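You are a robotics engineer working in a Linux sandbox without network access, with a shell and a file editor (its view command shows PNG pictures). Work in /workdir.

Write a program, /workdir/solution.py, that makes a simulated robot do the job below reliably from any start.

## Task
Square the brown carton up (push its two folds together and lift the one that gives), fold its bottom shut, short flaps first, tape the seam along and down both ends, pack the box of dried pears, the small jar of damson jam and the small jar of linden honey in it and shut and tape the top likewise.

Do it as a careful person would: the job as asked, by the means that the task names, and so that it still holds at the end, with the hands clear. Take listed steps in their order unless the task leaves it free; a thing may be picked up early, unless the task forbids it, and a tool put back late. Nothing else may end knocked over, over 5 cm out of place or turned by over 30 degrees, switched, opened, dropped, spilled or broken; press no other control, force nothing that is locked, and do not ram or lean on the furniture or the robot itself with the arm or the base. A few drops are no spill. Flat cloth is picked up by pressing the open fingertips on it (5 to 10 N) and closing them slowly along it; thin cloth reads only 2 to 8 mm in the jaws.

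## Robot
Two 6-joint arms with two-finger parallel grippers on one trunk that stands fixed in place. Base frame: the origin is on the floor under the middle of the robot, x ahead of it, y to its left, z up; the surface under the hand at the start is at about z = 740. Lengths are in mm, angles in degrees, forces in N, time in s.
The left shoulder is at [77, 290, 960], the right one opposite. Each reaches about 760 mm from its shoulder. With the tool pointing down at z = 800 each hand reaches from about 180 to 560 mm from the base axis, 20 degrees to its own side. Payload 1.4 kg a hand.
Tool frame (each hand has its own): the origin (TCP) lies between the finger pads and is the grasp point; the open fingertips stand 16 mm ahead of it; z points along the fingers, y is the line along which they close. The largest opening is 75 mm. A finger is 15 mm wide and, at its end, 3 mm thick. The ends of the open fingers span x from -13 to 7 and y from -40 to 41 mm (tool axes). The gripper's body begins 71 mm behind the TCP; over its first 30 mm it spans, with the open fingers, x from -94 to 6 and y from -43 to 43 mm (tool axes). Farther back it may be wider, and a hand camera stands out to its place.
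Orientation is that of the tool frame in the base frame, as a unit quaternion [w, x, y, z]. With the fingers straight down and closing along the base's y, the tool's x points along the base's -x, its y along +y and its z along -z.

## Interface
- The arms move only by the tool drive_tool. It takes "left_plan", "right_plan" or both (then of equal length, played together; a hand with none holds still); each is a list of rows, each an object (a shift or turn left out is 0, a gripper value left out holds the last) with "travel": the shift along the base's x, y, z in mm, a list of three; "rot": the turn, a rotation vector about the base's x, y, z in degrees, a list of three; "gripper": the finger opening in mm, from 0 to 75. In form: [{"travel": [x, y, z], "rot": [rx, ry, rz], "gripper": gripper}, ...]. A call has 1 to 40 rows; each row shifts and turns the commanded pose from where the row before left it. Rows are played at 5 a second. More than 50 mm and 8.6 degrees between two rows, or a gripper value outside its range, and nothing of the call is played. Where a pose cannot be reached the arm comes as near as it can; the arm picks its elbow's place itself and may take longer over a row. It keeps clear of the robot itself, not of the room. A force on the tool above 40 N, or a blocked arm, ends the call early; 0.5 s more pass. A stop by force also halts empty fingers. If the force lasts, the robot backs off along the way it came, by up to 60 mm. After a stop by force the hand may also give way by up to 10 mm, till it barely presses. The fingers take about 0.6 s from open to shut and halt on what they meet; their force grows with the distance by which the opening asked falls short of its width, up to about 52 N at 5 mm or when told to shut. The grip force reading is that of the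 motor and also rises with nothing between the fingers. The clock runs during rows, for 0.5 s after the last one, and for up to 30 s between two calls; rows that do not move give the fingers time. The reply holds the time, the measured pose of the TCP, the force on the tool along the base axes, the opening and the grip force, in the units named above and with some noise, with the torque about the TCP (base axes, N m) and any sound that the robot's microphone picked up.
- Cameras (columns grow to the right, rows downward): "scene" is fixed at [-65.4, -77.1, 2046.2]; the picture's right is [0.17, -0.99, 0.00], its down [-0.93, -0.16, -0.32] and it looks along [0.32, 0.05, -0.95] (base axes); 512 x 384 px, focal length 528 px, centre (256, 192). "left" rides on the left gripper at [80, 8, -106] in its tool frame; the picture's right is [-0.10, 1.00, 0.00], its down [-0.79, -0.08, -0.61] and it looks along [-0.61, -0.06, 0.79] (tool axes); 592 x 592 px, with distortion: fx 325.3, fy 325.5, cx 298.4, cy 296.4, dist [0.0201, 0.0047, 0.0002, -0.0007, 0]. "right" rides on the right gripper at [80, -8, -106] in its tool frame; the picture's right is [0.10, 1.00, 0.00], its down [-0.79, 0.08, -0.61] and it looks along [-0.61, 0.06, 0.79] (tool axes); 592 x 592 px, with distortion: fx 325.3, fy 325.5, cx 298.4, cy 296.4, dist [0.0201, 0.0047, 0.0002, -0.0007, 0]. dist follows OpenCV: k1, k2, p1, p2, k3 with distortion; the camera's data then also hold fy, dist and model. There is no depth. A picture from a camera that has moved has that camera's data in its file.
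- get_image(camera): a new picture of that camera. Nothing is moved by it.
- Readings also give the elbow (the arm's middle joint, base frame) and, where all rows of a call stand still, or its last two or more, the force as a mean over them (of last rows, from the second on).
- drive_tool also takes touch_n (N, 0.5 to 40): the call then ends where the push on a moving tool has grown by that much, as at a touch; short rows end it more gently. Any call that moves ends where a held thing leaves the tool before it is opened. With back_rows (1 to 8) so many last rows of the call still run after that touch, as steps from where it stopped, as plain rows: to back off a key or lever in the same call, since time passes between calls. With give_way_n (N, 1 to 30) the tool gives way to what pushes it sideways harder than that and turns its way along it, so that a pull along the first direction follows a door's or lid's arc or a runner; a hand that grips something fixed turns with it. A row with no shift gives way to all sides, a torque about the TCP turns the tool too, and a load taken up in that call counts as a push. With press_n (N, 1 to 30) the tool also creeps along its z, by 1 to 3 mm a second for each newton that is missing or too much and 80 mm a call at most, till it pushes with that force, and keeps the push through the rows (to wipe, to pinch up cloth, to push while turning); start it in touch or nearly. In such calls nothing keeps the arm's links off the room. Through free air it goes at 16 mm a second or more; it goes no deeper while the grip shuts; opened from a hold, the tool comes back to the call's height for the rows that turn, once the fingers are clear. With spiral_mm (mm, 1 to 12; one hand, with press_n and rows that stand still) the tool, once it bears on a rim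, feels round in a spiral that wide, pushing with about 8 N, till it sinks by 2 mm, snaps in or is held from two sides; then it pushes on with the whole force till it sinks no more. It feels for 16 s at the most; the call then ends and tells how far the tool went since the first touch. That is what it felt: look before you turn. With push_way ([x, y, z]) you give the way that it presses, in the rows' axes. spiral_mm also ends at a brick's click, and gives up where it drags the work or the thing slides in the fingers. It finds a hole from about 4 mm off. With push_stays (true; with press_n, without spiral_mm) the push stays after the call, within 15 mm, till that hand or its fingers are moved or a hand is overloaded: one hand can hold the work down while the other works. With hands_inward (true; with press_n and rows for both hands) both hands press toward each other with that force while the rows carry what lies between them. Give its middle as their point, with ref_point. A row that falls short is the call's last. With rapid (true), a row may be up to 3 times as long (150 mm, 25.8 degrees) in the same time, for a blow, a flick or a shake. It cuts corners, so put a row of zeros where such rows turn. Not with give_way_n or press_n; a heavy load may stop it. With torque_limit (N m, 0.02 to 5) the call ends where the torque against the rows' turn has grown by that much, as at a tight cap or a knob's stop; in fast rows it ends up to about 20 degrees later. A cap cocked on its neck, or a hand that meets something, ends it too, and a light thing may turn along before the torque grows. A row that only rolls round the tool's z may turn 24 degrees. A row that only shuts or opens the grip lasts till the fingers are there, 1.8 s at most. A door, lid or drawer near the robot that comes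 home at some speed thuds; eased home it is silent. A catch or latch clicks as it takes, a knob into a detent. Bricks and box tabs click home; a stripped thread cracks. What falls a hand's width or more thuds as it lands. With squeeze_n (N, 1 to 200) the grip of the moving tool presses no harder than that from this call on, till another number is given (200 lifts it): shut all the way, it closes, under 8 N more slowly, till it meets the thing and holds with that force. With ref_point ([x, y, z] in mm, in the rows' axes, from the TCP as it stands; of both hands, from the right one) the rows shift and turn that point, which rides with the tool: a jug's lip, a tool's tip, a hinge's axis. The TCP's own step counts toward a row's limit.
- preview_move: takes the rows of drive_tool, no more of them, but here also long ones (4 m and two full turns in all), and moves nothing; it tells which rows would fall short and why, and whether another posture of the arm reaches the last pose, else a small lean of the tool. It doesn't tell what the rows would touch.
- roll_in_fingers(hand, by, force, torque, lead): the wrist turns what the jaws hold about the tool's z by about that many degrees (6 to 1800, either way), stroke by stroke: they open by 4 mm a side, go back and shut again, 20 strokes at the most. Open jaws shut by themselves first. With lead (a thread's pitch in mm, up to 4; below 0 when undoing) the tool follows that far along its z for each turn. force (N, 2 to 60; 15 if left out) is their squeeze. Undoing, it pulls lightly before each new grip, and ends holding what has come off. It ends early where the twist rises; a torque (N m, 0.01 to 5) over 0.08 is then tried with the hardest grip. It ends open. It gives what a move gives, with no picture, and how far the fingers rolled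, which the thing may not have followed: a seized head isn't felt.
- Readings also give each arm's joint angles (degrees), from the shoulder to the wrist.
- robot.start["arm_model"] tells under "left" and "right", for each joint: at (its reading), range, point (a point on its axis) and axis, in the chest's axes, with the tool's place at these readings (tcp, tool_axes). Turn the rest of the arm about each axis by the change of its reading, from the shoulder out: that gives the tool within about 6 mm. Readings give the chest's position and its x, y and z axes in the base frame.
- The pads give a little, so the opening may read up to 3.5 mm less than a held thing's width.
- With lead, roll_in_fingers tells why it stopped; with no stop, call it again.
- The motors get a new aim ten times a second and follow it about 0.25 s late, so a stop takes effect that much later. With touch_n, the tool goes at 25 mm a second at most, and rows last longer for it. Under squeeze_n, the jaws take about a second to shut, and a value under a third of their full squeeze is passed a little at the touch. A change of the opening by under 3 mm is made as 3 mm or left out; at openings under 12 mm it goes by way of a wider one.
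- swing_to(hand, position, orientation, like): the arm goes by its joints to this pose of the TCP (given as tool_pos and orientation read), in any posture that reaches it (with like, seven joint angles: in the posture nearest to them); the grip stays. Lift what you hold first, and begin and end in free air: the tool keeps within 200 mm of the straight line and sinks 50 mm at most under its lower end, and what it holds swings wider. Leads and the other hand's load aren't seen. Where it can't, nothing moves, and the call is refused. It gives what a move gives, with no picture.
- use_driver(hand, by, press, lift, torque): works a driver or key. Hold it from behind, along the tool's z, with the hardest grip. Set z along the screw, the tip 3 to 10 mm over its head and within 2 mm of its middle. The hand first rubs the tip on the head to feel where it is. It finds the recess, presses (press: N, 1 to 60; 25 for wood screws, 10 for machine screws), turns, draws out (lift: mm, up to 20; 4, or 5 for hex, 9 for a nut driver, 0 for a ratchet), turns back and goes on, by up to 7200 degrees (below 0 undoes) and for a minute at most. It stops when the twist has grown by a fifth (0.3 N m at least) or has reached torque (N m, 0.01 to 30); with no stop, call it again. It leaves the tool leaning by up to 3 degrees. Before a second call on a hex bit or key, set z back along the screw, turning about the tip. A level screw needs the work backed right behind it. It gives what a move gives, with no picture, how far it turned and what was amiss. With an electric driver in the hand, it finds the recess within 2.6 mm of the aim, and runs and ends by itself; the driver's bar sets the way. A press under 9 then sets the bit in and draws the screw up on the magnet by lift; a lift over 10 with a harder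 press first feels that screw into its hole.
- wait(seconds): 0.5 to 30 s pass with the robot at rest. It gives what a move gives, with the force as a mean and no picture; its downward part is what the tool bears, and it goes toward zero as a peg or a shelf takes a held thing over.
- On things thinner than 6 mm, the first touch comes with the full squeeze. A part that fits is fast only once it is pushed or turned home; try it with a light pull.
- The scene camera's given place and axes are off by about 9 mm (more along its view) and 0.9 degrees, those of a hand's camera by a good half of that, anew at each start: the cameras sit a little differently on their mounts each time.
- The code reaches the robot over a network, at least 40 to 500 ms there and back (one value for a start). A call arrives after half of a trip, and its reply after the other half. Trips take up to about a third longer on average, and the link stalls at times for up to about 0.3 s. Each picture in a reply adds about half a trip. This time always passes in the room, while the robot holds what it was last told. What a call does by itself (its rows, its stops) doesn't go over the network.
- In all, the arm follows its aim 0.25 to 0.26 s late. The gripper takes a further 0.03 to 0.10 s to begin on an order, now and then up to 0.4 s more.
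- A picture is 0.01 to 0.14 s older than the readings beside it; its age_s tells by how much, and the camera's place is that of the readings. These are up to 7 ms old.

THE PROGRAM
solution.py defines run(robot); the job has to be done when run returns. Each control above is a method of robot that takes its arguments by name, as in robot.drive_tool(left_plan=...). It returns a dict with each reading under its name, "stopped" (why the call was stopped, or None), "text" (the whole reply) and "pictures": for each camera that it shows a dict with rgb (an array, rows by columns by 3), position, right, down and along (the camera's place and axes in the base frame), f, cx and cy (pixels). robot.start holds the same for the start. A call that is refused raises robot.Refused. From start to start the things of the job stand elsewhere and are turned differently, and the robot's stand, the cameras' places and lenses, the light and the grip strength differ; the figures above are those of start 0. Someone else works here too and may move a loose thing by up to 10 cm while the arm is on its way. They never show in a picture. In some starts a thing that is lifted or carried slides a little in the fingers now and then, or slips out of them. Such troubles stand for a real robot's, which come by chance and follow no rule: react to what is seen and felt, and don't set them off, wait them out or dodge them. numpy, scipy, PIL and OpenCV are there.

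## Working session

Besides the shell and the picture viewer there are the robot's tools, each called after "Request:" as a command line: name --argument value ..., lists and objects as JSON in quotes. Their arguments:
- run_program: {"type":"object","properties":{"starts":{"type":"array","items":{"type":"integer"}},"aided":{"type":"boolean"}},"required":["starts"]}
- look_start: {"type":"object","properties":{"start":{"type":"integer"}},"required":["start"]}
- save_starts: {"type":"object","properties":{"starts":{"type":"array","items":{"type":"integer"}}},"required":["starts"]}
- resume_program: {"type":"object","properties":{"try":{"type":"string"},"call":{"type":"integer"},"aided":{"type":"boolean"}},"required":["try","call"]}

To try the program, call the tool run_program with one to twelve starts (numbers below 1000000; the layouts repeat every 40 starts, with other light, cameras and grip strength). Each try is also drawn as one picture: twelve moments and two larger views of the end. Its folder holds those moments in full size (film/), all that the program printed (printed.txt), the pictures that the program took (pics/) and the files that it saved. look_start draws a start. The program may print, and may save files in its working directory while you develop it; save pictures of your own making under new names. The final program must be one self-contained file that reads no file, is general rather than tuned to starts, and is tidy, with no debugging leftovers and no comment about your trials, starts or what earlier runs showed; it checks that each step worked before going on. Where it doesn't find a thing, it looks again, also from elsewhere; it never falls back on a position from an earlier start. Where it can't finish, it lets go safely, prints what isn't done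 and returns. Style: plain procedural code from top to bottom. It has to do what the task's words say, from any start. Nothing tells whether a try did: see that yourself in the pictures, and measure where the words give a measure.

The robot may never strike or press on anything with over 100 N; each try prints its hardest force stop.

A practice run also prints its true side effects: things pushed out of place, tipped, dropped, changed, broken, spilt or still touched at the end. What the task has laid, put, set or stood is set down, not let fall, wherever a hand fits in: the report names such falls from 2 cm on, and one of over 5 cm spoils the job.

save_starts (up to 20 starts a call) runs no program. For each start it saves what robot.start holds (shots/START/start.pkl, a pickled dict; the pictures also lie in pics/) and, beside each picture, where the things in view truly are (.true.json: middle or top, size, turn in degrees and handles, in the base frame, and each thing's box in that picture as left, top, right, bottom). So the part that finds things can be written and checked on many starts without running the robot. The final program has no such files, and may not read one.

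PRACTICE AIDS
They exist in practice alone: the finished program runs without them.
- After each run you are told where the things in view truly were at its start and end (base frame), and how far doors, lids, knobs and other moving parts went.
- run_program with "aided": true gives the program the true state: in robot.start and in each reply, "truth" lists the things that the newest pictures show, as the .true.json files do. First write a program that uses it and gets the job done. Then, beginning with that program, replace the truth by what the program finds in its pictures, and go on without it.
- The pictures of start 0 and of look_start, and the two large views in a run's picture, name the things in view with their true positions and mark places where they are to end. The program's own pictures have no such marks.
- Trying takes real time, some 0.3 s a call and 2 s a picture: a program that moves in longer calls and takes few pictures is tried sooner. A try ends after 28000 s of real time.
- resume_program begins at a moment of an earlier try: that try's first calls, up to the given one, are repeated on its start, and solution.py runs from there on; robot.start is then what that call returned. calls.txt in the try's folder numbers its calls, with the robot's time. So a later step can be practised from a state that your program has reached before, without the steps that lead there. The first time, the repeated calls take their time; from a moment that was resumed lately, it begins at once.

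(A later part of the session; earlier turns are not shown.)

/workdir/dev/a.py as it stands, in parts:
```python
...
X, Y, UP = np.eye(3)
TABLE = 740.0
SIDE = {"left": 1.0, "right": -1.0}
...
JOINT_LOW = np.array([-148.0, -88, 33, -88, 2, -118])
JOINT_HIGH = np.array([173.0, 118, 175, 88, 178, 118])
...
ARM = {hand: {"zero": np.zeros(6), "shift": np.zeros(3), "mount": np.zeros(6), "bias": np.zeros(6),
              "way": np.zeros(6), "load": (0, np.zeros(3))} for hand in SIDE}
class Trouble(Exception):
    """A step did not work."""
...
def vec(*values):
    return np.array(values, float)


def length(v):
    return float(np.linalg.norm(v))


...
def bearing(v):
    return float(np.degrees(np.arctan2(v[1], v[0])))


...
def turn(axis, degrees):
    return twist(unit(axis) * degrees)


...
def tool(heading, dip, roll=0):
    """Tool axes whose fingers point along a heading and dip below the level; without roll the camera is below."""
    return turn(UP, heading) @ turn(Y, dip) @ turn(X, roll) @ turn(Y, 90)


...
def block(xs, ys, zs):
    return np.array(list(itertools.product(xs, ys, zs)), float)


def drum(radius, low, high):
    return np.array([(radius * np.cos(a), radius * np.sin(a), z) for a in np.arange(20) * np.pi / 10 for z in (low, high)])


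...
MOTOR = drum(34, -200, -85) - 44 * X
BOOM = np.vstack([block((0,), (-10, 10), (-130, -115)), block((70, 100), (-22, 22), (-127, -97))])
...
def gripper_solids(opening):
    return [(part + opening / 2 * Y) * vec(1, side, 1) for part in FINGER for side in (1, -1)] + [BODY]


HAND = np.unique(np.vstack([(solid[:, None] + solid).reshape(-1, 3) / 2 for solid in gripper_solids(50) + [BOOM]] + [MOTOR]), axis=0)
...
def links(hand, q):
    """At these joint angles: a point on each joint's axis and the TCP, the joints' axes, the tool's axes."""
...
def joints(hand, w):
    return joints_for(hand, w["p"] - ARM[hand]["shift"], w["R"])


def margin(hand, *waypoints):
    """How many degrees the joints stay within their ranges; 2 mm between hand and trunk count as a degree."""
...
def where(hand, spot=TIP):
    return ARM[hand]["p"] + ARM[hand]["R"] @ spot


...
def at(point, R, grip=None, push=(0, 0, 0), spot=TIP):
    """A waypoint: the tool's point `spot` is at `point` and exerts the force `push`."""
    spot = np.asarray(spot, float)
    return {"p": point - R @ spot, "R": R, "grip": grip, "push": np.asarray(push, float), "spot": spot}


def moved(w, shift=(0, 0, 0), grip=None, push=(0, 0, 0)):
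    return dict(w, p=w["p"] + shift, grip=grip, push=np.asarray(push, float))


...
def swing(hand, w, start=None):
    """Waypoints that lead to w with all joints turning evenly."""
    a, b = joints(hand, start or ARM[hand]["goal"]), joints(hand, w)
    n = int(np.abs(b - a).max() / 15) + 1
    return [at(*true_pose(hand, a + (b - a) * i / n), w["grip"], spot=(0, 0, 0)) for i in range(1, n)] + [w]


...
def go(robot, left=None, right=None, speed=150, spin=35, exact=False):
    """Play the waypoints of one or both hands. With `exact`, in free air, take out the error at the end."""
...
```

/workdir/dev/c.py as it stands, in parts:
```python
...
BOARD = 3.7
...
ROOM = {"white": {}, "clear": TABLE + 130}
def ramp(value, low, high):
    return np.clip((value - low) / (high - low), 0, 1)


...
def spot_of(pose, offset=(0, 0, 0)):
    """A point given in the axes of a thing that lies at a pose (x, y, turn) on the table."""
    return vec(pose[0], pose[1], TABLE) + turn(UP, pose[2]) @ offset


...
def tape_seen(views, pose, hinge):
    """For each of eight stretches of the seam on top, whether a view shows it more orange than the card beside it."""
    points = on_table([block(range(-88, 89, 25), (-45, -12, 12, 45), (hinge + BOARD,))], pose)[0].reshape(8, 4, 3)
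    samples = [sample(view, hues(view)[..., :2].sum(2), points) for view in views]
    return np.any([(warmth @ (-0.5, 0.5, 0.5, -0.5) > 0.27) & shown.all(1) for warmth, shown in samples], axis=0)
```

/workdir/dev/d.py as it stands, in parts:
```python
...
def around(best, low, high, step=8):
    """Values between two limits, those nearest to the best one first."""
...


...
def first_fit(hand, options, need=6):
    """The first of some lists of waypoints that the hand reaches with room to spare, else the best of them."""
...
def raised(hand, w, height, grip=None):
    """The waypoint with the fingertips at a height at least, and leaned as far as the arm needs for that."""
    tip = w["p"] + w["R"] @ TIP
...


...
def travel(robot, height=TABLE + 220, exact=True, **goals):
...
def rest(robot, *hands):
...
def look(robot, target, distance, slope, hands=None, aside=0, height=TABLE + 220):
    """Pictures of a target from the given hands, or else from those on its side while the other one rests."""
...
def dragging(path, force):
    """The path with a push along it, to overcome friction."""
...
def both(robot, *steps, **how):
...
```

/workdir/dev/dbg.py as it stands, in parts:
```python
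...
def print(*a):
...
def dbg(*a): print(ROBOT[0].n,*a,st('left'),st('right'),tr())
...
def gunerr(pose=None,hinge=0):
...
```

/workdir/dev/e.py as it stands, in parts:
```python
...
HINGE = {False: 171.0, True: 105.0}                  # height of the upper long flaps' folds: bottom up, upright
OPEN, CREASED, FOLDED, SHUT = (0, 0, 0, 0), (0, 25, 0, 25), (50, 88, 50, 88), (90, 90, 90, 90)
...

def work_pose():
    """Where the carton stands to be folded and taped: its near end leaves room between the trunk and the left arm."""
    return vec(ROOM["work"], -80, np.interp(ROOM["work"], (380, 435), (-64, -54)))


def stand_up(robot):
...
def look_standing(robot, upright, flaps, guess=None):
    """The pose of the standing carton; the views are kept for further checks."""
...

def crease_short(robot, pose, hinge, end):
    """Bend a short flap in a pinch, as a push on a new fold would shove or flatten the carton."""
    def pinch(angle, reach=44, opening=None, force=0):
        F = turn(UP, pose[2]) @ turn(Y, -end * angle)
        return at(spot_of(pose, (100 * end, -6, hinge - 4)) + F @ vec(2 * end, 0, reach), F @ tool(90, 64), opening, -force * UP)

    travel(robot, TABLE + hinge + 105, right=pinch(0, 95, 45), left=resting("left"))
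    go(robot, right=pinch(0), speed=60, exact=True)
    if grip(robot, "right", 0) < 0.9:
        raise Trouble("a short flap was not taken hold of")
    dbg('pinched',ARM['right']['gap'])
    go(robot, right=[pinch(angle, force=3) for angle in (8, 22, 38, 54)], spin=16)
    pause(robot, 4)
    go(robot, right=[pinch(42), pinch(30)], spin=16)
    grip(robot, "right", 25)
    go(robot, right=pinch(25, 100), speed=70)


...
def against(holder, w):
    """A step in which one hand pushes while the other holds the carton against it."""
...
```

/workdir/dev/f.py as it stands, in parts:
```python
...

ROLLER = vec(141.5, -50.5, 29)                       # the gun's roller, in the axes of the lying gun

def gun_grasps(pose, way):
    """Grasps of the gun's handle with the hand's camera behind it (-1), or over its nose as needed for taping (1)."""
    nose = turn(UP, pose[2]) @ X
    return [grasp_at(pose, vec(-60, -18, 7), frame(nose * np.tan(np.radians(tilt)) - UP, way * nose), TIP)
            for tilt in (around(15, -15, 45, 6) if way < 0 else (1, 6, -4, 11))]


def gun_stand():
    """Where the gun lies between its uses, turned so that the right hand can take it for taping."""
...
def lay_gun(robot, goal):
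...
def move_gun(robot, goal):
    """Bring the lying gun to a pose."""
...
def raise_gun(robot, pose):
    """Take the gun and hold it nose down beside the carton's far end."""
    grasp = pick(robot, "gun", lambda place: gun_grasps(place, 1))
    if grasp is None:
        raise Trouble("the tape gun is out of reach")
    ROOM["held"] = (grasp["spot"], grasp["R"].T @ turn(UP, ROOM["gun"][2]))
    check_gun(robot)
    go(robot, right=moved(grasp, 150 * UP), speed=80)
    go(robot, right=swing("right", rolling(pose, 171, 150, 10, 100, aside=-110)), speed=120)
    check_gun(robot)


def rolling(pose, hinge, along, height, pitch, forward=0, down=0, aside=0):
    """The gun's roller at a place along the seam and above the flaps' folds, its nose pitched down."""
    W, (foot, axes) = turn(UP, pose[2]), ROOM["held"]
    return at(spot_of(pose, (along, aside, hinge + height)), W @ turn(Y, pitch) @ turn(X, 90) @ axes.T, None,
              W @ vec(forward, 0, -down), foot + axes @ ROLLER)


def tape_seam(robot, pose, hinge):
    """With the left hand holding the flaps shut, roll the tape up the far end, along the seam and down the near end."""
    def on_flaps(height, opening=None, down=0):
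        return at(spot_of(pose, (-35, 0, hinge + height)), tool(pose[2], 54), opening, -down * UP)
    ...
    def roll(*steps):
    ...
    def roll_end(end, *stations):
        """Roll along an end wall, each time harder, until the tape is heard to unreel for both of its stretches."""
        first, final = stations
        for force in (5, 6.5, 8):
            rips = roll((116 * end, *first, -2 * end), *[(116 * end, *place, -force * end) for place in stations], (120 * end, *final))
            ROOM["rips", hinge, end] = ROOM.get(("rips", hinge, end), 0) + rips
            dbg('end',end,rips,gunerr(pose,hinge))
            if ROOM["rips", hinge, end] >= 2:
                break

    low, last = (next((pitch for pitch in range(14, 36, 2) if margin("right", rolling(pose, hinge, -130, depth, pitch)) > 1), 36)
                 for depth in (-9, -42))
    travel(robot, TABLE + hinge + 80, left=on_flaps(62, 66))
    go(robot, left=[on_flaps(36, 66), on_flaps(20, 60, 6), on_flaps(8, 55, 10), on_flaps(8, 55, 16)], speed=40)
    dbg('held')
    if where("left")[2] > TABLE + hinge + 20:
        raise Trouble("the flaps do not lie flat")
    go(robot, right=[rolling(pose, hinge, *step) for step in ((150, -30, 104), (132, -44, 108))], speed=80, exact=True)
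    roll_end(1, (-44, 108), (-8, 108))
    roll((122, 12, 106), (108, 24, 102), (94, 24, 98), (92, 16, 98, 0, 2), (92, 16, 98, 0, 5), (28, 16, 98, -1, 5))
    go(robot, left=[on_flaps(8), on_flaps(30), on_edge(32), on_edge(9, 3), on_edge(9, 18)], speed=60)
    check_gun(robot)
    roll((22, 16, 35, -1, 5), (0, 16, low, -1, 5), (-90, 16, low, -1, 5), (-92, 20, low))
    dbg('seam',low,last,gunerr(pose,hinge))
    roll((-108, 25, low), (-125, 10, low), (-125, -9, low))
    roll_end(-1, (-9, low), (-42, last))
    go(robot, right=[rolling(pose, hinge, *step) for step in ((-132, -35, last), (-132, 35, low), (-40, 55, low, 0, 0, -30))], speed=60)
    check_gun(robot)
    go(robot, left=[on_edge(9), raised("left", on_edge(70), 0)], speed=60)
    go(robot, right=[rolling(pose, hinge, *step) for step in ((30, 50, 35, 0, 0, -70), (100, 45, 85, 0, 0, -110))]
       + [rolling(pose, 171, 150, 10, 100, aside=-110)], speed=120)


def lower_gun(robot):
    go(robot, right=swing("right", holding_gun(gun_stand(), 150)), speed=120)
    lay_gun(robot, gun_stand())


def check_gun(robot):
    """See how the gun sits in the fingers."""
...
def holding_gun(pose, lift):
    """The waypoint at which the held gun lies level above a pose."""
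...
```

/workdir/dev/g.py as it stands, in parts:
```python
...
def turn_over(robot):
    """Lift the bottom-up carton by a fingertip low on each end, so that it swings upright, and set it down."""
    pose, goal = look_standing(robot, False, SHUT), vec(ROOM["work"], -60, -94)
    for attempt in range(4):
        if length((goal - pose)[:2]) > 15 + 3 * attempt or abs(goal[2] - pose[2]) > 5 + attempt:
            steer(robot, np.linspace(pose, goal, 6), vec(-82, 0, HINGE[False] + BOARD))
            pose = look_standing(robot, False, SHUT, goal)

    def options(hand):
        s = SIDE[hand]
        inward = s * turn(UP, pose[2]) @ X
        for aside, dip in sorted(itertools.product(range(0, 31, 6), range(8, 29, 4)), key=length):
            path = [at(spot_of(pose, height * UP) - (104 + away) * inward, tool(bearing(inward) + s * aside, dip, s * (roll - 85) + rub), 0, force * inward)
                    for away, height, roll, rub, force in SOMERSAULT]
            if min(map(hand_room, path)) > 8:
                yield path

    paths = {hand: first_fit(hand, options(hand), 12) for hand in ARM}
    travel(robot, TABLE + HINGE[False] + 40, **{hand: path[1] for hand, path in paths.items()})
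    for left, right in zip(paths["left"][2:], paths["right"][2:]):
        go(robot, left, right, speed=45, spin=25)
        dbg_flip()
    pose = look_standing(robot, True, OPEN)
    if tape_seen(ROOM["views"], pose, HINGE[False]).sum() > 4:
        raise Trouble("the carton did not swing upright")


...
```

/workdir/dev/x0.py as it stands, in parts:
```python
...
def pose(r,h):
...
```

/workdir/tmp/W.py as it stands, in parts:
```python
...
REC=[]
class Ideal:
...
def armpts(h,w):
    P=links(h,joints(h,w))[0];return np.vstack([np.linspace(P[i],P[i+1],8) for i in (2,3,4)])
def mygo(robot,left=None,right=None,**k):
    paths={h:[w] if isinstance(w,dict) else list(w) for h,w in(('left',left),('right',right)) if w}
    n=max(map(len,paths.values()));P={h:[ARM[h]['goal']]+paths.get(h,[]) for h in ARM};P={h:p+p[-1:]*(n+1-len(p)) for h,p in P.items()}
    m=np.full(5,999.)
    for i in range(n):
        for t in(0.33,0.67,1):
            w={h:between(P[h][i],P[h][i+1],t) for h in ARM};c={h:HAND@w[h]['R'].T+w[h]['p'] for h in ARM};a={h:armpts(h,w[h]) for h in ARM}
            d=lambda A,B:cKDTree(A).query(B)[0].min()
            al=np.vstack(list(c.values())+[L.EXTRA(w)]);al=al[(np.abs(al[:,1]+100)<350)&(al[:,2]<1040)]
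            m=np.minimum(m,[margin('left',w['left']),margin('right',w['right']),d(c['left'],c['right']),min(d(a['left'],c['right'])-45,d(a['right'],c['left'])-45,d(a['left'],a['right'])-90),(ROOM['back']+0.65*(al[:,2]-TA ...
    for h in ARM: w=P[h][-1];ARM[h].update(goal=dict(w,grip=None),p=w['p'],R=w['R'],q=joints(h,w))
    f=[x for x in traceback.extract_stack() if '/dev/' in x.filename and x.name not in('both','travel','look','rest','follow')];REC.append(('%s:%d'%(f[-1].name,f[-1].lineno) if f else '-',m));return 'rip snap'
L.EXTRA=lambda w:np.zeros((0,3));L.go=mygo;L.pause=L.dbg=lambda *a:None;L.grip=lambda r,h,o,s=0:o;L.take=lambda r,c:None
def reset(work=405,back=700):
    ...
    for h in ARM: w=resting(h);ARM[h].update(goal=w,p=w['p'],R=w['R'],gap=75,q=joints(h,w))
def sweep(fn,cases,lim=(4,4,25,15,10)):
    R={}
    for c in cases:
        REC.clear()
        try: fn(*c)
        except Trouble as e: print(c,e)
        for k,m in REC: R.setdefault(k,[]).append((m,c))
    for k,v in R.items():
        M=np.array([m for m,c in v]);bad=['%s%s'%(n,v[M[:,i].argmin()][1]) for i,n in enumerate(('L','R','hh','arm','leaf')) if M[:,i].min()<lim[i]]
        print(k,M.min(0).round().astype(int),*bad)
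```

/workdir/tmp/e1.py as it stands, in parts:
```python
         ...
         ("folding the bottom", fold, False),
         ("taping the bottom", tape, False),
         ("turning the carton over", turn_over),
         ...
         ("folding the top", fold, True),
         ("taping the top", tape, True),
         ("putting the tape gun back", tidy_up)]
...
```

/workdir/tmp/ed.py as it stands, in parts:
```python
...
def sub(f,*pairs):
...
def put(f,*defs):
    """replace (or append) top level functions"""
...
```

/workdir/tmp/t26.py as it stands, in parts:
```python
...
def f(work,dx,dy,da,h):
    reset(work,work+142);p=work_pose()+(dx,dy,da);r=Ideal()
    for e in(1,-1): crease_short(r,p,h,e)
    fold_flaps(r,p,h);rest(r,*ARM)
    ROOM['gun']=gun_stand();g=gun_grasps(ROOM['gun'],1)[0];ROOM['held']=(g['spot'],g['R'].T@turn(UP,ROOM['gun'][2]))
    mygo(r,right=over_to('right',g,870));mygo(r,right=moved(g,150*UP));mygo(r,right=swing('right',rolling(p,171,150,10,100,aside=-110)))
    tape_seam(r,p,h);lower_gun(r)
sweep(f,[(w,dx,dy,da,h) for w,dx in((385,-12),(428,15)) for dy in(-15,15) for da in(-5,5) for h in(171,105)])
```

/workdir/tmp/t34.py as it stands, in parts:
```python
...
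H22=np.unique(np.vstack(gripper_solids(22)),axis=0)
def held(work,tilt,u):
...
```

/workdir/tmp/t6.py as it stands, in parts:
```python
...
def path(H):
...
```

```bash
cd /workdir/tmp && cat > t37.py <<'E'
from t34 import *
from multiprocessing import Pool
GP=np.vstack([np.linspace((-153,-18,29),(-23,-18,29),5),drum(55,4,54)[::4]+vec(38,7.5,0),drum(55,4,54)[1::4]+vec(38,7.5,0)])
def sc(p,h,le,st):
    P=links('left',joints('left',le))[0];arm=np.vstack([np.linspace(P[i],P[i+1],12) for i in(1,2,3,4)]);o=[];LH=cKDTree(HAND@le['R'].T+le['p']);A=cKDTree(arm)
    for s in st:
        w=rolling(p,h,*s);Q=links('right',joints('right',w))[0];RH=np.vstack([H22,MOTOR[::3],BOOM])@w['R'].T+w['p'];ra=np.vstack([np.linspace(Q[i],Q[i+1],8) for i in(2,3,4)])
        g=(GP@ROOM['held'][1].T+ROOM['held'][0])@w['R'].T+w['p']
        du=min(A.query(RH)[0].min(),A.query(ra)[0].min()-40,A.query(g)[0].min());dm=np.hypot(Q[3:5,0]+30,(np.abs(Q[3:5,1])-40).clip(0)).min()-30
        o.append((margin('right',w),(du-58)/2,(dm-48)/2,(min(LH.query(RH)[0].min(),LH.query(g)[0].min())-15)/2))
    return np.min(o,axis=0)
def score(work,y,psi,h,top):
    p=vec(work,y,psi);best=None
    lf=max(margin('left',*[at(spot_of(p,(-35,0,h+z)),tool(psi,d)) for z in(8,62)]) for d in(54,))
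    far=min(margin('right',rolling(p,h,*s)) for s in((150,-30,104),(116,-44,108),(28,16,98),(22,16,60),(22,16,35)))
    for hd,dip,ro in((-33,45,-30),(-33,60,-30),(-10,45,-30),(-50,45,-40),(10,45,-60)):
        le=at(spot_of(p,(-40,56,h+9)),tool(psi+hd,dip,ro))
        a=max(((sc(p,h,le,[(-50,16,k),(-106,24,k),(-123,10,k),(-123,-9,k)]),k) for k in range(top,8,-8)),key=lambda t:t[0].min())
        b=max(((sc(p,h,le,[(-116,-38,k),(-124,-36,k)]),k) for k in range(top,8,-8)),key=lambda t:t[0].min())
        al=[lf,margin('left',le),far,*a[0],*b[0]];i=np.argmin(al)
        r=(al[i],'%3d%s%02d/%02d'%(al[i],'lLFjumhJUMH'[i],a[1],b[1]))
        best=max(best,r) if best else r
    return best[1]
def job(a):
    work,h,tilt=a;held(work,tilt,-48)
    return '\n'.join(['%s %s %s psi -48..-96'%a]+['%4d '%y+' '.join(score(work,y,psi,h,36) for psi in range(-48,-97,-6)) for y in(-80,-130,-180,-230)])
if __name__=='__main__':
  with Pool(2) as P:
    for r in P.map(job,[(w,105,t) for w in(400,425) for t in(-20,0,15)]): print(r)
E
time python3 t37.py
```

```text
400 105 -20 psi -48..-96
 -80 -19F28/12 -22F28/12 -25F28/20 -29F36/36 -33F36/36 -38F28/36 -45F20/28 -52F20/28 -62F20/28
-130 -29J36/12 -24F28/12 -26F28/12 -29F28/12 -33F28/20 -38F28/36 -44F20/28 -51F20/28 -62F12/28
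-180 -43J36/12 -33J36/12 -27F36/12 -29F28/12 -32F28/12 -36F20/12 -41F20/12 -47F12/20 -56F12/20
-230 -63J36/12 -49J36/12 -38J36/12 -29J36/12 -31F28/12 -34F28/12 -38F12/12 -42F12/12 -49F12/12
400 105 0 psi -48..-96
 -80  -2J36/36   0h28/36  -1h36/36  -2u36/28  -3h20/28  -3h20/28  -4h12/28  -4u20/28  -6u20/28
-130  -2J36/36   0J36/36   0h28/36  -1h36/28  -3h20/28  -3h20/28  -3h20/28  -4h12/28  -6u12/12
-180  -2J36/36   0J36/36  -1h36/36  -1h20/28  -3h20/28  -3h20/28  -3h20/28  -6u12/12  -6u12/12
-230  -7J36/36  -3J36/36  -1h36/36  -3h20/28  -3h20/28  -7j12/36  -6u12/12 -23l12/12 -33l12/12
400 105 15 psi -48..-96
 -80  -7J36/36  -7j12/36  -4u36/36  -7u28/28 -14u12/36  -7j12/20 -17u28/28 -41L36/36 -80j36/36
-130  -7J36/36  -7j12/36  -1J36/36  -3h20/28  -4u20/28  -7j12/28  -4h12/20  -6u12/20 -45u28/36
-180  -7J36/36  -7J36/36  -1J36/36  -3u20/28  -3h20/28  -4u20/28  -4h12/20  -6u12/12 -10u12/12
-230  -7J36/36  -7J36/36  -1J36/36  -3h20/28  -3h20/28  -7j12/28  -6u12/12 -23l12/12 -35u12/12
425 105 -20 psi -48..-96
 -80 -16J20/12 -18F28/12 -21F36/20 -24F36/36 -28F28/36 -32F20/28 -38F20/28 -44F20/28 -51F12/28
-130 -27J36/12 -20J36/12 -21F28/12 -25F28/12 -28F28/28 -32F20/28 -37F20/28 -43F12/28 -50F12/28
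-180 -40J36/36 -32J36/12 -23J36/12 -24F28/12 -27F28/12 -31F12/12 -35F12/20 -40F12/20 -47F12/12
-230 -59J36/36 -46J36/36 -36J36/12 -27J36/12 -26F28/12 -29F20/12 -32F12/12 -39l12/12 -50l12/12
425 105 0 psi -48..-96
 -80   3h36/36   0h28/36  -1h36/28  -3h20/28  -3h20/28  -3h20/28  -4h12/28  -4h12/28 -12u28/36
-130   3h36/36   0h28/36  -1h36/28  -2u20/28  -3h20/28  -3h20/28  -4u20/28  -6u12/12  -6u12/12
-180   0J36/36  -1h36/36  -1h20/28  -3h20/28  -3h20/28  -3h20/28  -6u12/12  -6u12/12 -11l12/12
-230  -6J36/36  -2J36/36  -3h20/36  -3h20/28  -7l12/36 -22l12/28 -30l12/12 -39l12/12 -50l12/12
425 105 15 psi -48..-96
 -80   0J36/36  -1h36/36  -3h20/28  -7j12/28  -7j12/20  -4h12/20 -15u28/28 -42u36/36 -77j36/36
-130   0J36/36  -1h36/36  -1h20/28  -3h20/28  -4u20/28  -4h12/20  -5u12/20  -9j12/20 -42u28/36
-180   0J36/36  -1h36/36  -1h20/28  -3h20/28  -3h20/28  -4h12/28  -6u12/12  -6u12/12 -24u12/12
-230  -1h36/36  -1h36/36  -3h20/28  -3h20/28  -7l12/28 -22l12/12 -30l12/12 -39l12/12 -50l12/12
real	0m9.034s
user	0m17.346s
sys	0m0.094s
```

```bash
cd /workdir/tmp && python3 - <<'E'
from ed import *
put('f','''
def rolling(pose, hinge, along, height, pitch, forward=0, down=0, aside=0):
    """The gun's roller at a place along the seam and above the flaps' folds, its nose pitched down.

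    Low at the near end the gun is banked, to keep the wrist above the trunk."""
    W, (foot, axes) = turn(UP, pose[2]), ROOM["held"]
    bank = BANK * ramp(hinge + height, 150, 80) * ramp(along, -90, -115)
    return at(spot_of(pose, (along, aside, hinge + height)), W @ turn(X, -bank) @ turn(Y, pitch) @ turn(X, 90) @ axes.T, None,
              W @ vec(forward, 0, -down), foot + axes @ ROLLER)
''')
sub('f','ROLLER = vec','BANK = 14\nROLLER = vec')
E
cat > t38.py <<'E'
from t37 import *
def job(a):
    work,h,L.BANK=a;held(work,0,-48)
    return '\n'.join(['%s %s %s psi -34..-59'%a]+['%4d '%y+' '.join(score(work,y,psi,h,34) for psi in range(-34,-60,-5)) for y in(-50,-80,-110)])
with Pool(2) as P:
    for r in P.map(job,[(w,h,t) for w in(390,420,445) for h,t in((171,0),(105,10),(105,16))]): print(r)
E
time python3 t38.py
```

```text
390 171 0 psi -34..-59
 -50   2M34/34   3h34/34   3h34/34  -1h34/34  -4h26/26  -5u26/26
 -80   2M34/34   3h34/34   3h34/34   0h18/26  -1h34/26  -4h26/26
-110   3h34/34   3h34/34   3h34/34   4h26/34   0h18/26  -1u18/26
390 105 10 psi -34..-59
 -50  -6J34/34  -6J34/34  -4J34/34  -1h34/34  -1h34/34  -2u34/26
 -80  -6J34/34  -6J34/34  -4J34/34   0J34/34   0h26/34   0h18/26
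-110  -6J34/34  -6J34/34  -4J34/34   0J34/34   1u26/34   0h18/26
390 105 16 psi -34..-59
 -50  -4J34/34  -3J34/34  -1J34/34  -1h34/34  -1h34/34  -3u34/26
 -80  -4J34/34  -3J34/34  -1J34/34   0u34/34  -1h34/34   0h18/26
-110  -4J34/34  -3J34/34  -1J34/34   3h34/34   1u26/34   0h18/26
420 171 0 psi -34..-59
 -50   4h26/26   5m18/26   0h18/26  -1h34/26  -4h26/26  -4h26/26
 -80   4h26/26   5m18/26   4u18/26   0h18/26   0u18/18  -4h26/26
-110   4h26/26   5m18/26   5h18/26   2u10/34   0h18/18  -3u10/26
420 105 10 psi -34..-59
 -50  -3J34/34   1J34/34   1u34/34   0h26/34   0h18/26  -1h34/26
 -80  -3J34/34   1J34/34   3h34/34   1u26/34   0h18/26   0h18/26
-110  -3J34/34   1J34/34   3h34/34   4h26/34   0h26/34   0h18/26
420 105 16 psi -34..-59
 -50   0J34/34   3h34/34   0u26/34  -1h34/26   0h18/26  -1h34/26
 -80   0J34/34   3h34/34   4h26/34   1u26/34   0h18/26   0h18/26
-110   0J34/34   3h34/34   4h26/34   4h26/34   1j18/26   0h18/26
445 171 0 psi -34..-59
 -50   5h18/26   5u18/26   0h18/26   0u10/18  -4h26/26  -4h26/26
 -80   5h18/26   5h18/26   3h34/26   0h18/18  -2u10/26  -4h26/26
-110   5h18/26   5h18/26   5h18/26   0h18/18   0h18/18  -4h26/26
445 105 10 psi -34..-59
 -50   3h34/34   4h26/34   1u26/34   0u26/34   0h18/26  -2u34/26
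 -80   3h34/34   4h26/34   4h26/34   0h26/34   0h18/26   0h18/26
-110   3h34/34   4h26/34   4h26/34   3u26/26   0h18/26   0h18/26
445 105 16 psi -34..-59
 -50   4h26/34   4h26/34   1u26/34   0h18/26   0h18/26  -2u18/18
 -80   4h26/34   4h26/34   4h26/34   1j18/26   0h18/26   0h18/18
-110   4h26/34   4h26/34   4h26/34   2u26/26   0h18/26   0h18/18
real	0m8.613s
user	0m14.573s
sys	0m0.170s
```

```bash
cd /workdir/tmp && cat > t39.py <<'E'
from t37 import *
for work,psi in((390,-44),(420,-44)):
  for L.BANK in(0,16):
    held(work,0,-48);p=vec(work,-100,psi)
    for k in(18,34):
        w=rolling(p,105,-124,-36,k);x,y,z=(HAND@w['R'].T+w['p']).T;ch=np.hypot((x - 155).clip(0), (np.abs(z - 867) - 28).clip(0));i=ch.argmin()
        print(work,L.BANK,k,joints('right',w).round(),round(ch[i]),HAND[i],vec(x[i],y[i],z[i]).round(),links('right',joints('right',w))[0][3:5].round().tolist())
E
python3 t39.py
```

```text
390 0 18 [ 94.  41. 141. -92. 138. -72.] 0 [-95.  40. -60.] [ 67. 137. 890.] [[42.0, -56.0, 912.0], [37.0, 18.0, 912.0]]
390 0 34 [ 89.  24. 149. -82. 133. -56.] 0 [  7.  55. -60.] [145.  61. 892.] [[62.0, -81.0, 967.0], [63.0, -7.0, 967.0]]
390 16 18 [ 90.  27. 135. -50. 132. -57.] 0 [-95.  55. -60.] [ 78. 155. 888.] [[61.0, -26.0, 980.0], [61.0, 43.0, 952.0]]
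390 16 34 [ 83.  15. 136. -41. 126. -44.] 12 [  7.  55. -60.] [163.  79. 904.] [[90.0, -41.0, 1030.0], [98.0, 28.0, 1005.0]]
420 0 18 [ 89.  41. 141. -92. 133. -72.] 0 [-95.  40. -60.] [ 97. 137. 890.] [[65.0, -56.0, 912.0], [67.0, 18.0, 912.0]]
420 0 34 [ 84.  24. 148. -82. 128. -56.] 11 [  6.  43. -85.] [162.  39. 903.] [[85.0, -81.0, 967.0], [93.0, -7.0, 967.0]]
420 16 18 [ 85.  28. 134. -52. 127. -59.] 0 [-95.  55. -60.] [108. 155. 888.] [[85.0, -26.0, 978.0], [91.0, 43.0, 952.0]]
420 16 34 [ 78.  16. 135. -42. 121. -46.] 38 [  6.  43. -85.] [182.  60. 921.] [[114.0, -40.0, 1028.0], [128.0, 28.0, 1005.0]]
```

```bash
cd /workdir/tmp && python3 - <<'E'
from ed import *
put('f','''
def rolling(pose, hinge, along, height, pitch, forward=0, down=0, aside=0):
    """The gun's roller at a place along the seam and above the flaps' folds, its nose pitched down.

    At the near end the gun is banked, to keep the wrist above the trunk."""
    W, (foot, axes) = turn(UP, pose[2]), ROOM["held"]
    bank = turn(X, -17 * ramp(along, -100, -116))
    return at(spot_of(pose, (along, aside, hinge + height)), W @ bank @ turn(Y, pitch) @ turn(X, 90) @ axes.T, None,
              W @ vec(forward, 0, -down), foot + axes @ ROLLER)
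''')
sub('f','BANK = 14\n','','vec(-60, -18, 7)','vec(-50, -18, 7)',
'''    low, last = (next((pitch for pitch in range(14, 36, 2) if margin("right", rolling(pose, hinge, -130, depth, pitch)) > 1), 36)
                 for depth in (-9, -42))
''','',
'''    roll((22, 16, 35, -1, 5), (0, 16, low, -1, 5), (-90, 16, low, -1, 5), (-92, 20, low))
    dbg('seam',low,last,gunerr(pose,hinge))
    roll((-108, 25, low), (-125, 10, low), (-125, -9, low))
    roll_end(-1, (-9, low), (-42, last))
    go(robot, right=[rolling(pose, hinge, *step) for step in ((-132, -35, last), (-132, 35, low), (-40, 55, low, 0, 0, -30))], speed=60)
''','''    roll((22, 16, 35, -1, 5), (0, 16, 22, -1, 5), (-90, 16, 22, -1, 5), (-92, 20, 22))
    dbg('seam',gunerr(pose,hinge))
    roll((-108, 27, 25), (-125, 12, 28), (-125, -9, 28))
    roll_end(-1, (-9, 28), (-42, 31))
    go(robot, right=[rolling(pose, hinge, *step) for step in ((-130, -35, 31), (-130, 40, 28), (-40, 55, 22, 0, 0, -30))], speed=60)
''')
put('e','''
def work_pose():
    """Where the carton stands to be folded and taped: its near end leaves room between the trunk and the left arm."""
    return vec(ROOM["work"], -100, np.interp(ROOM["work"], (385, 430), (-52, -45)))
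''')
s=open('W.py').read()
s=s.replace("for i in (2,3,4)])","for i in (1,2,3,4)])").replace("m=np.full(5,999.)","m=np.full(7,999.)")
s=s.replace("c={h:HAND@w[h]['R'].T+w[h]['p'] for h in ARM}","c={h:(HG if GUNNED[0] and h=='right' else HAND)@w[h]['R'].T+w[h]['p'] for h in ARM}")
s=s.replace(".min() if len(al) else 999])",".min() if len(al) else 999,min(np.hypot(a[h][:,0]+30,(np.abs(a[h][:,1])-40).clip(0)).min()-78 for h in ARM),d((GP@ROOM['held'][1].T+ROOM['held'][0])@w['right']['R'].T+w['right']['p'],HC@w['left']['R'].T+w['left']['p']) if GUNNED[0] else 999])")
s=s.replace("lim=(4,4,25,15,10)","lim=(4,4,25,25,10,15,15)").replace("('L','R','hh','arm','leaf')","('L','R','hh','arm','leaf','mast','gun')")
s=s.replace("REC=[]\n","""REC=[];GUNNED=[0]
def hull(o): return np.unique(np.vstack([(s[:,None]+s).reshape(-1,3)/2 for s in gripper_solids(o)+[BOOM]]+[MOTOR]),axis=0)
HG,HC=hull(22),hull(0)
GP=np.vstack([block(range(-153,-22,26),(-29,-7),(14,44)),drum(55,4,54)+vec(38,7.5,0),drum(12,2,56)[::3]+vec(141,-50,0),block(range(-20,141,20),(-45,-20),(0,))])
""")
s=s.replace("print(k,M.min(0).round().astype(int),*bad)","(bad or ALL[0]) and print(k,M.min(0).round().astype(int),*bad)").replace("REC=[];","REC=[];ALL=[0];")
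open('W.py','w').write(s)
s=open('t26.py').read()
s=s.replace("reset(work,work+142);","GUNNED[0]=0;reset(work,work+142);").replace("mygo(r,right=moved(g,150*UP))","GUNNED[0]=1;mygo(r,right=moved(g,150*UP))").replace("((385,-12),(428,15))","((385,-10),(415,-12),(428,15))")
open('t26.py','w').write(s)
E
time python3 t26.py; grep -n "" ../dev/f.py | sed -n '62,102p' | cut -c1-110
```

```text
(385, -10, -15, -5, 171) a short flap was not taken hold of
(385, -10, -15, -5, 105) a short flap was not taken hold of
(385, -10, -15, 5, 171) a short flap was not taken hold of
(385, -10, -15, 5, 105) a short flap was not taken hold of
(385, -10, 15, -5, 171) a short flap was not taken hold of
(385, -10, 15, -5, 105) a short flap was not taken hold of
(385, -10, 15, 5, 171) a short flap was not taken hold of
(385, -10, 15, 5, 105) a short flap was not taken hold of
(415, -12, -15, -5, 171) a short flap was not taken hold of
(415, -12, -15, -5, 105) a short flap was not taken hold of
(415, -12, -15, 5, 171) a short flap was not taken hold of
(415, -12, -15, 5, 105) a short flap was not taken hold of
(415, -12, 15, -5, 171) a short flap was not taken hold of
(415, -12, 15, -5, 105) a short flap was not taken hold of
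(415, -12, 15, 5, 171) a short flap was not taken hold of
(415, -12, 15, 5, 105) a short flap was not taken hold of
(428, 15, -15, -5, 171) a short flap was not taken hold of
(428, 15, -15, -5, 105) a short flap was not taken hold of
(428, 15, -15, 5, 171) a short flap was not taken hold of
(428, 15, -15, 5, 105) a short flap was not taken hold of
(428, 15, 15, -5, 171) a short flap was not taken hold of
(428, 15, 15, -5, 105) a short flap was not taken hold of
(428, 15, 15, 5, 171) a short flap was not taken hold of
(428, 15, 15, 5, 105) a short flap was not taken hold of
62:
63:
64:def tape_seam(robot, pose, hinge):
65:    """With the left hand holding the flaps shut, roll the tape up the far end, along the seam and down the
66:    def on_flaps(height, opening=None, down=0):
67:        return at(spot_of(pose, (-35, 0, hinge + height)), tool(pose[2], 54), opening, -down * UP)
68:
69:    def on_edge(height, down=0):
70:        return at(spot_of(pose, (-40, 56, hinge + height)), tool(pose[2] - 33, 45, -30), 0, -down * UP)
71:
72:    def roll(*steps):
73:        return sum(both(robot, against("left", rolling(pose, hinge, *step)), speed=40, spin=20).count("rip"
74:
75:    def roll_end(end, *stations):
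76:        """Roll along an end wall, each time harder, until the tape is heard to unreel for both of its stre
77:        first, final = stations
78:        for force in (5, 6.5, 8):
79:            rips = roll((116 * end, *first, -2 * end), *[(116 * end, *place, -force * end) for place in sta
80:            ROOM["rips", hinge, end] = ROOM.get(("rips", hinge, end), 0) + rips
81:            dbg('end',end,rips,gunerr(pose,hinge))
82:            if ROOM["rips", hinge, end] >= 2:
83:                break
84:
85:    travel(robot, TABLE + hinge + 80, left=on_flaps(62, 66))
86:    go(robot, left=[on_flaps(36, 66), on_flaps(20, 60, 6), on_flaps(8, 55, 10), on_flaps(8, 55, 16)], speed
87:    dbg('held')
88:    if where("left")[2] > TABLE + hinge + 20:
89:        raise Trouble("the flaps do not lie flat")
90:    go(robot, right=[rolling(pose, hinge, *step) for step in ((150, -30, 104), (132, -44, 108))], speed=80,
91:    roll_end(1, (-44, 108), (-8, 108))
92:    roll((122, 12, 106), (108, 24, 102), (94, 24, 98), (92, 16, 98, 0, 2), (92, 16, 98, 0, 5), (28, 16, 98,
93:    go(robot, left=[on_flaps(8), on_flaps(30), on_edge(32), on_edge(9, 3), on_edge(9, 18)], speed=60)
94:    check_gun(robot)
95:    roll((22, 16, 35, -1, 5), (0, 16, 22, -1, 5), (-90, 16, 22, -1, 5), (-92, 20, 22))
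96:    dbg('seam',gunerr(pose,hinge))
97:    roll((-108, 27, 25), (-125, 12, 28), (-125, -9, 28))
98:    roll_end(-1, (-9, 28), (-42, 31))
99:    go(robot, right=[rolling(pose, hinge, *step) for step in ((-130, -35, 31), (-130, 40, 28), (-40, 55, 22
100:    check_gun(robot)
101:    go(robot, left=[on_edge(9), raised("left", on_edge(70), 0)], speed=60)
102:    go(robot, right=[rolling(pose, hinge, *step) for step in ((30, 50, 35, 0, 0, -70), (100, 45, 85, 0, 0,
real	0m1.256s
user	0m1.255s
sys	0m0.065s
```

```bash
cd /workdir/tmp && sed -i 's/L.grip=lambda r,h,o,s=0:o;/L.grip=lambda r,h,o,s=0:o or 3;/; s/except Trouble as e: print(c,e)/except Trouble as e: print(c,e) if str(e) not in R.setdefault(0,[]) else 0;R[0].append(str(e))/; s/    for k,v in R.items():/    R.pop(0,0)\n    for k,v in R.items():/' W.py && time python3 t26.py
```

```text
fold_flaps:169 [  2   8 115 159  62 128 999] L(385, -10, -15, 5, 105)
shut_right:144 [ 26   1  87 115  65 128 999] R(428, 15, -15, 5, 171)
shut_left:134 [  8  20  24  69  62 133 999] hh(428, 15, -15, 5, 171)
<genexpr>:73 [28 -7 52 -2 83  5 15] R(385, -10, -15, 5, 105) arm(385, -10, 15, -5, 171) mast(385, -10, -15, 5, 105) gun(428, 15, -15, 5, 171)
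tape_seam:99 [ 37  -7  61 -24 146  17  21] R(385, -10, -15, 5, 105) arm(428, 15, 15, -5, 171)
real	0m18.394s
user	0m18.463s
sys	0m0.076s
```

```bash
cd /workdir/tmp && cat > t40.py <<'E'
from t34 import *
def st(p,h,le,w):
    P=links('left',joints('left',le))[0];A=cKDTree(np.vstack([np.linspace(P[i],P[i+1],12) for i in(1,2,3,4)]));LH=cKDTree(HC@le['R'].T+le['p'])
    q=joints('right',w);Q=links('right',q)[0];RH=HG@w['R'].T+w['p'];x,y,z=RH.T
    g=(GP@ROOM['held'][1].T+ROOM['held'][0])@w['R'].T+w['p']
    return [min((q-JOINT_LOW).min(),(JOINT_HIGH-q).min()),np.hypot((x-155).clip(0),(np.abs(z-867)-28).clip(0)).min()-12,A.query(RH)[0].min()-58,Q[3:5,0].min()-48,LH.query(g)[0].min(),A.query(g)[0].min()-40]
def table(work,y,psi,S,tol=True):
    held(work,0,-50)
    for h in(171,105):
        o=[]
        for s in S:
            M=[]
            for d in([(dx,dy,da) for dx in(-10,10) for dy in(-12,12) for da in(-4,4)] if tol else [(0,0,0)]):
                p=vec(work,y,psi)+d;le=at(spot_of(p,(-40,56,h+9)),tool(p[2]-33,45,-30));M.append(st(p,h,le,rolling(p,h,*s)))
            o.append(np.min(M,axis=0))
        print(work,y,psi,h,np.min(o,axis=0).round().astype(int),np.argmin(o,axis=0))
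if __name__=='__main__':
  print('joint plate arm mast gun-hand gun-arm')
  S=[(22,16,35),(0,16,22),(-50,16,22),(-90,16,22),(-108,27,25),(-125,12,28),(-125,-9,28),(-116,-42,31),(-128,-35,31),(-128,20,28)]
  for work,y,psi in((385,-100,-52),(385,-125,-52),(395,-125,-52),(415,-100,-47),(415,-125,-47),(415,-125,-43),(429,-125,-45)): table(work,y,psi,S)
E
python3 t40.py
```

```text
joint plate arm mast gun-hand gun-arm
385 -100 -52 171 [ 20  54 -17  10  18  13] [1 7 9 3 2 4]
385 -100 -52 105 [ 4 -1  2 10 18 26] [1 7 9 3 2 9]
385 -125 -52 171 [ 15  54 -15  10  18  14] [1 7 9 3 2 9]
385 -125 -52 105 [ 2 -1 11 10 18 35] [1 7 9 3 2 5]
395 -125 -52 171 [ 15  58 -21  18  18  14] [1 7 9 3 2 9]
395 -125 -52 105 [ 2  3 10 18 18 35] [1 7 9 3 2 5]
415 -100 -47 171 [ 17  65 -12  26  18  14] [1 7 9 3 2 9]
415 -100 -47 105 [ 3  5 13 26 18 35] [1 7 9 3 2 5]
415 -125 -47 171 [ 13  65 -11  25  18  15] [1 7 9 3 2 9]
415 -125 -47 105 [ 1  5 22 25 18 35] [1 7 9 3 2 5]
415 -125 -43 171 [10 62  7 21 18 24] [1 7 9 3 2 9]
415 -125 -43 105 [ 0  1 34 21 18 35] [1 7 9 3 2 5]
429 -125 -45 171 [ 12  69 -10  33  18  17] [1 7 9 3 2 9]
429 -125 -45 105 [ 1 11 25 33 18 35] [1 8 9 3 2 5]
```

```bash
cd /workdir/tmp && python3 - <<'E'
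from ed import *
put('f','''
def rolling(pose, hinge, along, height, pitch, forward=0, down=0, aside=0):
    """The gun's roller at a place along the seam and above the flaps' folds, its nose pitched down."""
    W, (foot, axes) = turn(UP, pose[2]), ROOM["held"]
    return at(spot_of(pose, (along, aside, hinge + height)), W @ turn(Y, pitch) @ turn(X, 90) @ axes.T, None,
              W @ vec(forward, 0, -down), foot + axes @ ROLLER)
''','''
def tape_seam(robot, pose, hinge):
    """With the left hand holding the flaps shut, roll tape up the far end and along the seam past its middle.

    Gives how often the tape was heard to unreel on the end wall."""
    def on_flaps(along, height, opening=None, down=0):
        return at(spot_of(pose, (along, 0, hinge + height)), tool(pose[2], 54), opening, -down * UP)

    def roll(*steps):
        return both(robot, *[against("left", rolling(pose, hinge, *step)) for step in steps], speed=40, spin=20).count("rip")

    travel(robot, TABLE + hinge + 80, left=on_flaps(-35, 62, 66))
    go(robot, left=[on_flaps(-35, *step) for step in ((36, 66), (20, 60, 6), (8, 55, 10), (8, 55, 16))], speed=40)
    dbg('held')
    if where("left")[2] > TABLE + hinge + 20:
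        raise Trouble("the flaps do not lie flat")
    go(robot, right=[rolling(pose, hinge, *step) for step in ((150, -30, 104), (132, -44, 108))], speed=80, exact=True)
    rips = 0
    for force in (5, 6.5, 8):
        if rips < 2:
            rips += roll((122, -44, 108), (116, -44, 108, 2), (116, -44, 108, force)) + roll((116, -8, 108, force)) + roll((120, -8, 108))
            dbg('end',rips,gunerr(pose,hinge))
    roll((122, 12, 106), (108, 24, 102), (94, 24, 98), (92, 16, 98, 0, 2), (92, 16, 98, 0, 5))
    roll((28, 16, 98, -1, 5))
    go(robot, left=[on_flaps(-35, 8), on_flaps(-35, 18), on_flaps(-76, 18), on_flaps(-76, 8, 55, 8)], speed=60)
    roll((-14, 16, 98, -1, 5))
    dbg('seam',gunerr(pose,hinge))
    roll((-14, 16, 120, 0, 3))
    roll((-14, 18, 130, 0, 2))
    roll((-14, 20, 140, 0, 2))
    dbg('cut',gunerr(pose,hinge))
    go(robot, right=[rolling(pose, hinge, *step) for step in ((-8, 45, 120), (110, 45, 100, 0, 0, -40))] + [gun_ready(pose)], speed=90)
    go(robot, left=[on_flaps(-76, 8), raised("left", on_flaps(-76, 60), 0)], speed=60)
    return rips
''','''
def gun_ready(pose):
    """The gun held nose down beside the carton's far end."""
    return rolling(pose, HINGE[False], 150, 10, 100, aside=-110)
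''','''
def tape(robot, upright, second):
    """Tape one half of the seam that is on top and down its end; for the second half, turn the carton round first."""
    hinge = HINGE[upright]
    move_gun(robot, gun_stand())
    pose = turn_carton(robot, upright, work_pose()) if second else look_standing(robot, upright, FOLDED)
    raise_gun(robot, pose)
    ROOM["rips", upright, second] = ROOM.get(("rips", upright, second), 0) + tape_seam(robot, pose, hinge)
    lower_gun(robot)
    pose = look_standing(robot, upright, SHUT)
    wanted = np.arange(8) >= (0 if second else 4)
    seen = tape_seen(ROOM["views"], pose, hinge)
    if not seen[wanted].all():
        seen |= tape_seen(look(robot, spot_of(pose, hinge * UP), 400, 42, aside=15, height=TABLE + hinge + 60), pose, hinge)
    dbg('taped',seen.astype(int))
    if not seen[wanted].all() or not ROOM["rips", upright, second]:
        raise Trouble("the tape did not stick all along")
    if not second:
        ROOM["carton"] = pose + (0, 0, 180)
''','''
def lower_gun(robot):
    check_gun(robot)
    go(robot, right=swing("right", holding_gun(gun_stand(), 150)), speed=120)
    lay_gun(robot, gun_stand())
''')
sub('f','swing("right", rolling(pose, 171, 150, 10, 100, aside=-110))','swing("right", gun_ready(pose))','''    """Take the gun and hold it nose down beside the carton's far end."""\n''','')
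put('e','''
def work_pose():
    """Where the carton stands to be folded and taped: its seam points at the left shoulder."""
    return vec(ROOM["work"], -70, -55)
''')
sub('e','def crease_short(','''def turn_carton(robot, upright, goal):
    """Turn and slide the shut carton, with a fingertip on two corners of its top, until it stands at a goal."""
    pose = look_standing(robot, upright, SHUT)
    for attempt in range(8):
        if length((goal - pose)[:2]) < 15 + 2 * attempt and abs(goal[2] - pose[2]) < 5 + attempt:
            return pose
        course = np.linspace(pose, (*goal[:2], pose[2] + np.clip(goal[2] - pose[2], -65, 65)), 7)
        steer(robot, course, max(block((-82, 82), (-52, 52), (HINGE[upright] + BOARD,)), key=lambda tip: spot_of(course[3], tip)[1]),
              7 if upright else 4)
        pose = look_standing(robot, upright, SHUT, course[-1])
    raise Trouble("the carton could not be turned")


def crease_short(''')
put('d','''
def steer(robot, course, left_tip, press=4):
    """Lead the carton through a course of poses with two fingertips on its top, the right one across from the left."""
    middle = (course[0][2] + course[-1][2]) / 2
    paths = {hand: first_fit(hand, ([at(spot_of(p, vec(s, s, 1) * left_tip), tool(follow * (p[2] - middle) - s * inward, dip), 0, -press * UP)
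                                     for p in course] for dip in around(74, 26, 98) for inward in (35, 55, 15) for follow in (1, 0.5)))
             for hand, s in SIDE.items()}
    travel(robot, TABLE + max(130, left_tip[2] + 50), **{hand: moved(path[0], 20 * UP, 0) for hand, path in paths.items()})
    go(robot, **{hand: dragging(path, 0.62 * press) + [moved(path[-1]), moved(path[-1], 30 * UP)] for hand, path in paths.items()},
       speed=55, spin=15)
''')
sub('g','''    pose, goal = look_standing(robot, False, SHUT), vec(ROOM["work"], -60, -94)
    for attempt in range(4):
        if length((goal - pose)[:2]) > 15 + 3 * attempt or abs(goal[2] - pose[2]) > 5 + attempt:
            steer(robot, np.linspace(pose, goal, 6), vec(-82, 0, HINGE[False] + BOARD))
            pose = look_standing(robot, False, SHUT, goal)
''','''    pose = turn_carton(robot, False, vec(ROOM["work"], -60, -94))
''')
sub('h','''("taping the bottom", tape, False),''','''("taping one half of the bottom", tape, False, False),
         ("taping the other half of the bottom", tape, False, True),''','''("taping the top", tape, True),''','''("taping one half of the top", tape, True, False),
         ("taping the other half of the top", tape, True, True),''')
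s=open('t26.py').read()
s=s.replace("rolling(p,171,150,10,100,aside=-110)","gun_ready(p)").replace("lower_gun(r)\n","lower_gun(r);GUNNED[0]=0;rest(r,*ARM);ROOM['carton']=p+(0,0,180);turn_carton(r,h==105,work_pose())\n    if h==171: turn_carton(r,False,vec(work,-60,-94))\nL.find_standing=lambda v,g,f,u:g\nDI=[]\n_s=L.dragging\ndef dr(p,f): DI.append(round(np.degrees(np.arcsin(-p[0]['R'][2,2]))));return _s(p,f)\nL.dragging=dr\n")+"\nprint(np.unique(DI,return_counts=True))\n"
s=s.replace("(415,-12),","")
open('t26.py','w').write(s)
E
time python3 t26.py
```

```text
shut_left:147 [ 11  31  24  69  85 148 999] hh(385, -10, -15, 5, 171)
steer:350 [  6  -3  12  29  97 139 999] R(428, 15, -15, -5, 171) hh(385, -10, -15, -5, 105)
steer:351 [-16   1  44  62  84 139 999] L(428, 15, -15, -5, 171) R(428, 15, -15, -5, 171)
(array([58, 66, 74]), array([ 6, 19, 87]))
real	0m18.301s
user	0m18.318s
sys	0m0.096s
```

```bash
cd /workdir/tmp && python3 - <<'E'
from ed import *
put('d','''
def steer(robot, course, left_tip, press=4):
    """Lead the carton through a course of poses with two fingertips on its top, the right one across from the left."""
    def options(s):
        for dip, inward, follow in itertools.product(around(74, 26, 98), (35, 55, 15), (1, 0.5)):
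            path = dragging([at(spot_of(p, vec(s, s, 1) * left_tip), tool(follow * (p[2] - course[:, 2].mean()) - s * inward, dip), 0, -press * UP)
                             for p in course], 0.62 * press)
            yield [moved(path[0], 20 * UP, 0)] + path + [moved(path[-1]), moved(path[-1], 20 * UP)]

    paths = {hand: first_fit(hand, options(s)) for hand, s in SIDE.items()}
    travel(robot, TABLE + max(130, left_tip[2] + 40), **{hand: path[0] for hand, path in paths.items()})
    go(robot, **{hand: path[1:] for hand, path in paths.items()}, speed=55, spin=15)
''')
E
cat > t41.py <<'E'
from W import *
import L
L.find_standing=lambda v,g,f,u:g
_go=mygo
def go2(robot,left=None,right=None,**k):
    _go(robot,left,right,**k)
    if k.get('spin')==15: OUT.append('%s %s %s|'%([(round(bearing(p[0]['R'][:,2]+1e-3*X)),round(bearing(p[-1]['R'][:,2]+1e-3*X)),round(np.degrees(np.arcsin(-p[0]['R'][2,2])))) for p in(left,right)],REC[-2][1][:4].astype(int),REC[-1][1][:4].astype(int)))
L.go=go2
for work in(385,430):
  for h in(171,105):
    OUT=[];reset(work,work+142);ROOM['carton']=work_pose()+(0,0,180);turn_carton(Ideal(),h==105,work_pose())
    if h==171: turn_carton(Ideal(),False,vec(work,-60,-94))
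    print(work,h,*OUT,sep='\n  ')
E
python3 t41.py
```

```text
385
  171
  [(-2, -67, 66), (67, 2, 74)] [11  8 54 61] [ 6 29 53 66]|
  [(-2, -67, 66), (67, 2, 74)] [11  8 54 61] [ 6 29 53 66]|
  [(-10, -60, 74), (60, 10, 74)] [11  8 39 65] [26 23 54 66]|
  [(-15, -54, 74), (54, 15, 74)] [11  8 44 57] [17 31 43 61]|
385
  105
  [(-2, -67, 66), (67, 2, 74)] [ 9  6 49 47] [25 12 53 66]|
  [(-2, -67, 66), (67, 2, 74)] [ 9  6 49 47] [25 12 53 66]|
  [(-10, -60, 74), (60, 10, 74)] [ 9  6 20 41] [14 37 54 66]|
430
  171
  [(-19, -51, 58), (67, 2, 74)] [ 6 10 50 69] [13 25 50 60]|
  [(-19, -51, 58), (67, 2, 74)] [ 6 10 50 69] [13 25 50 60]|
  [(-10, -60, 74), (60, 10, 74)] [ 6 10 31 53] [21 14 54 66]|
  [(-15, -54, 66), (54, 15, 74)] [ 6 10 47 63] [18 28 47 67]|
430
  105
  [(1, -31, 66), (67, 2, 74)] [ 8 10 56 47] [ 7 28 43 61]|
  [(1, -31, 66), (67, 2, 74)] [ 8 10 56 47] [ 6 27 43 61]|
  [(-10, -60, 74), (60, 10, 74)] [ 8 10 28 57] [31 30 54 66]|
```

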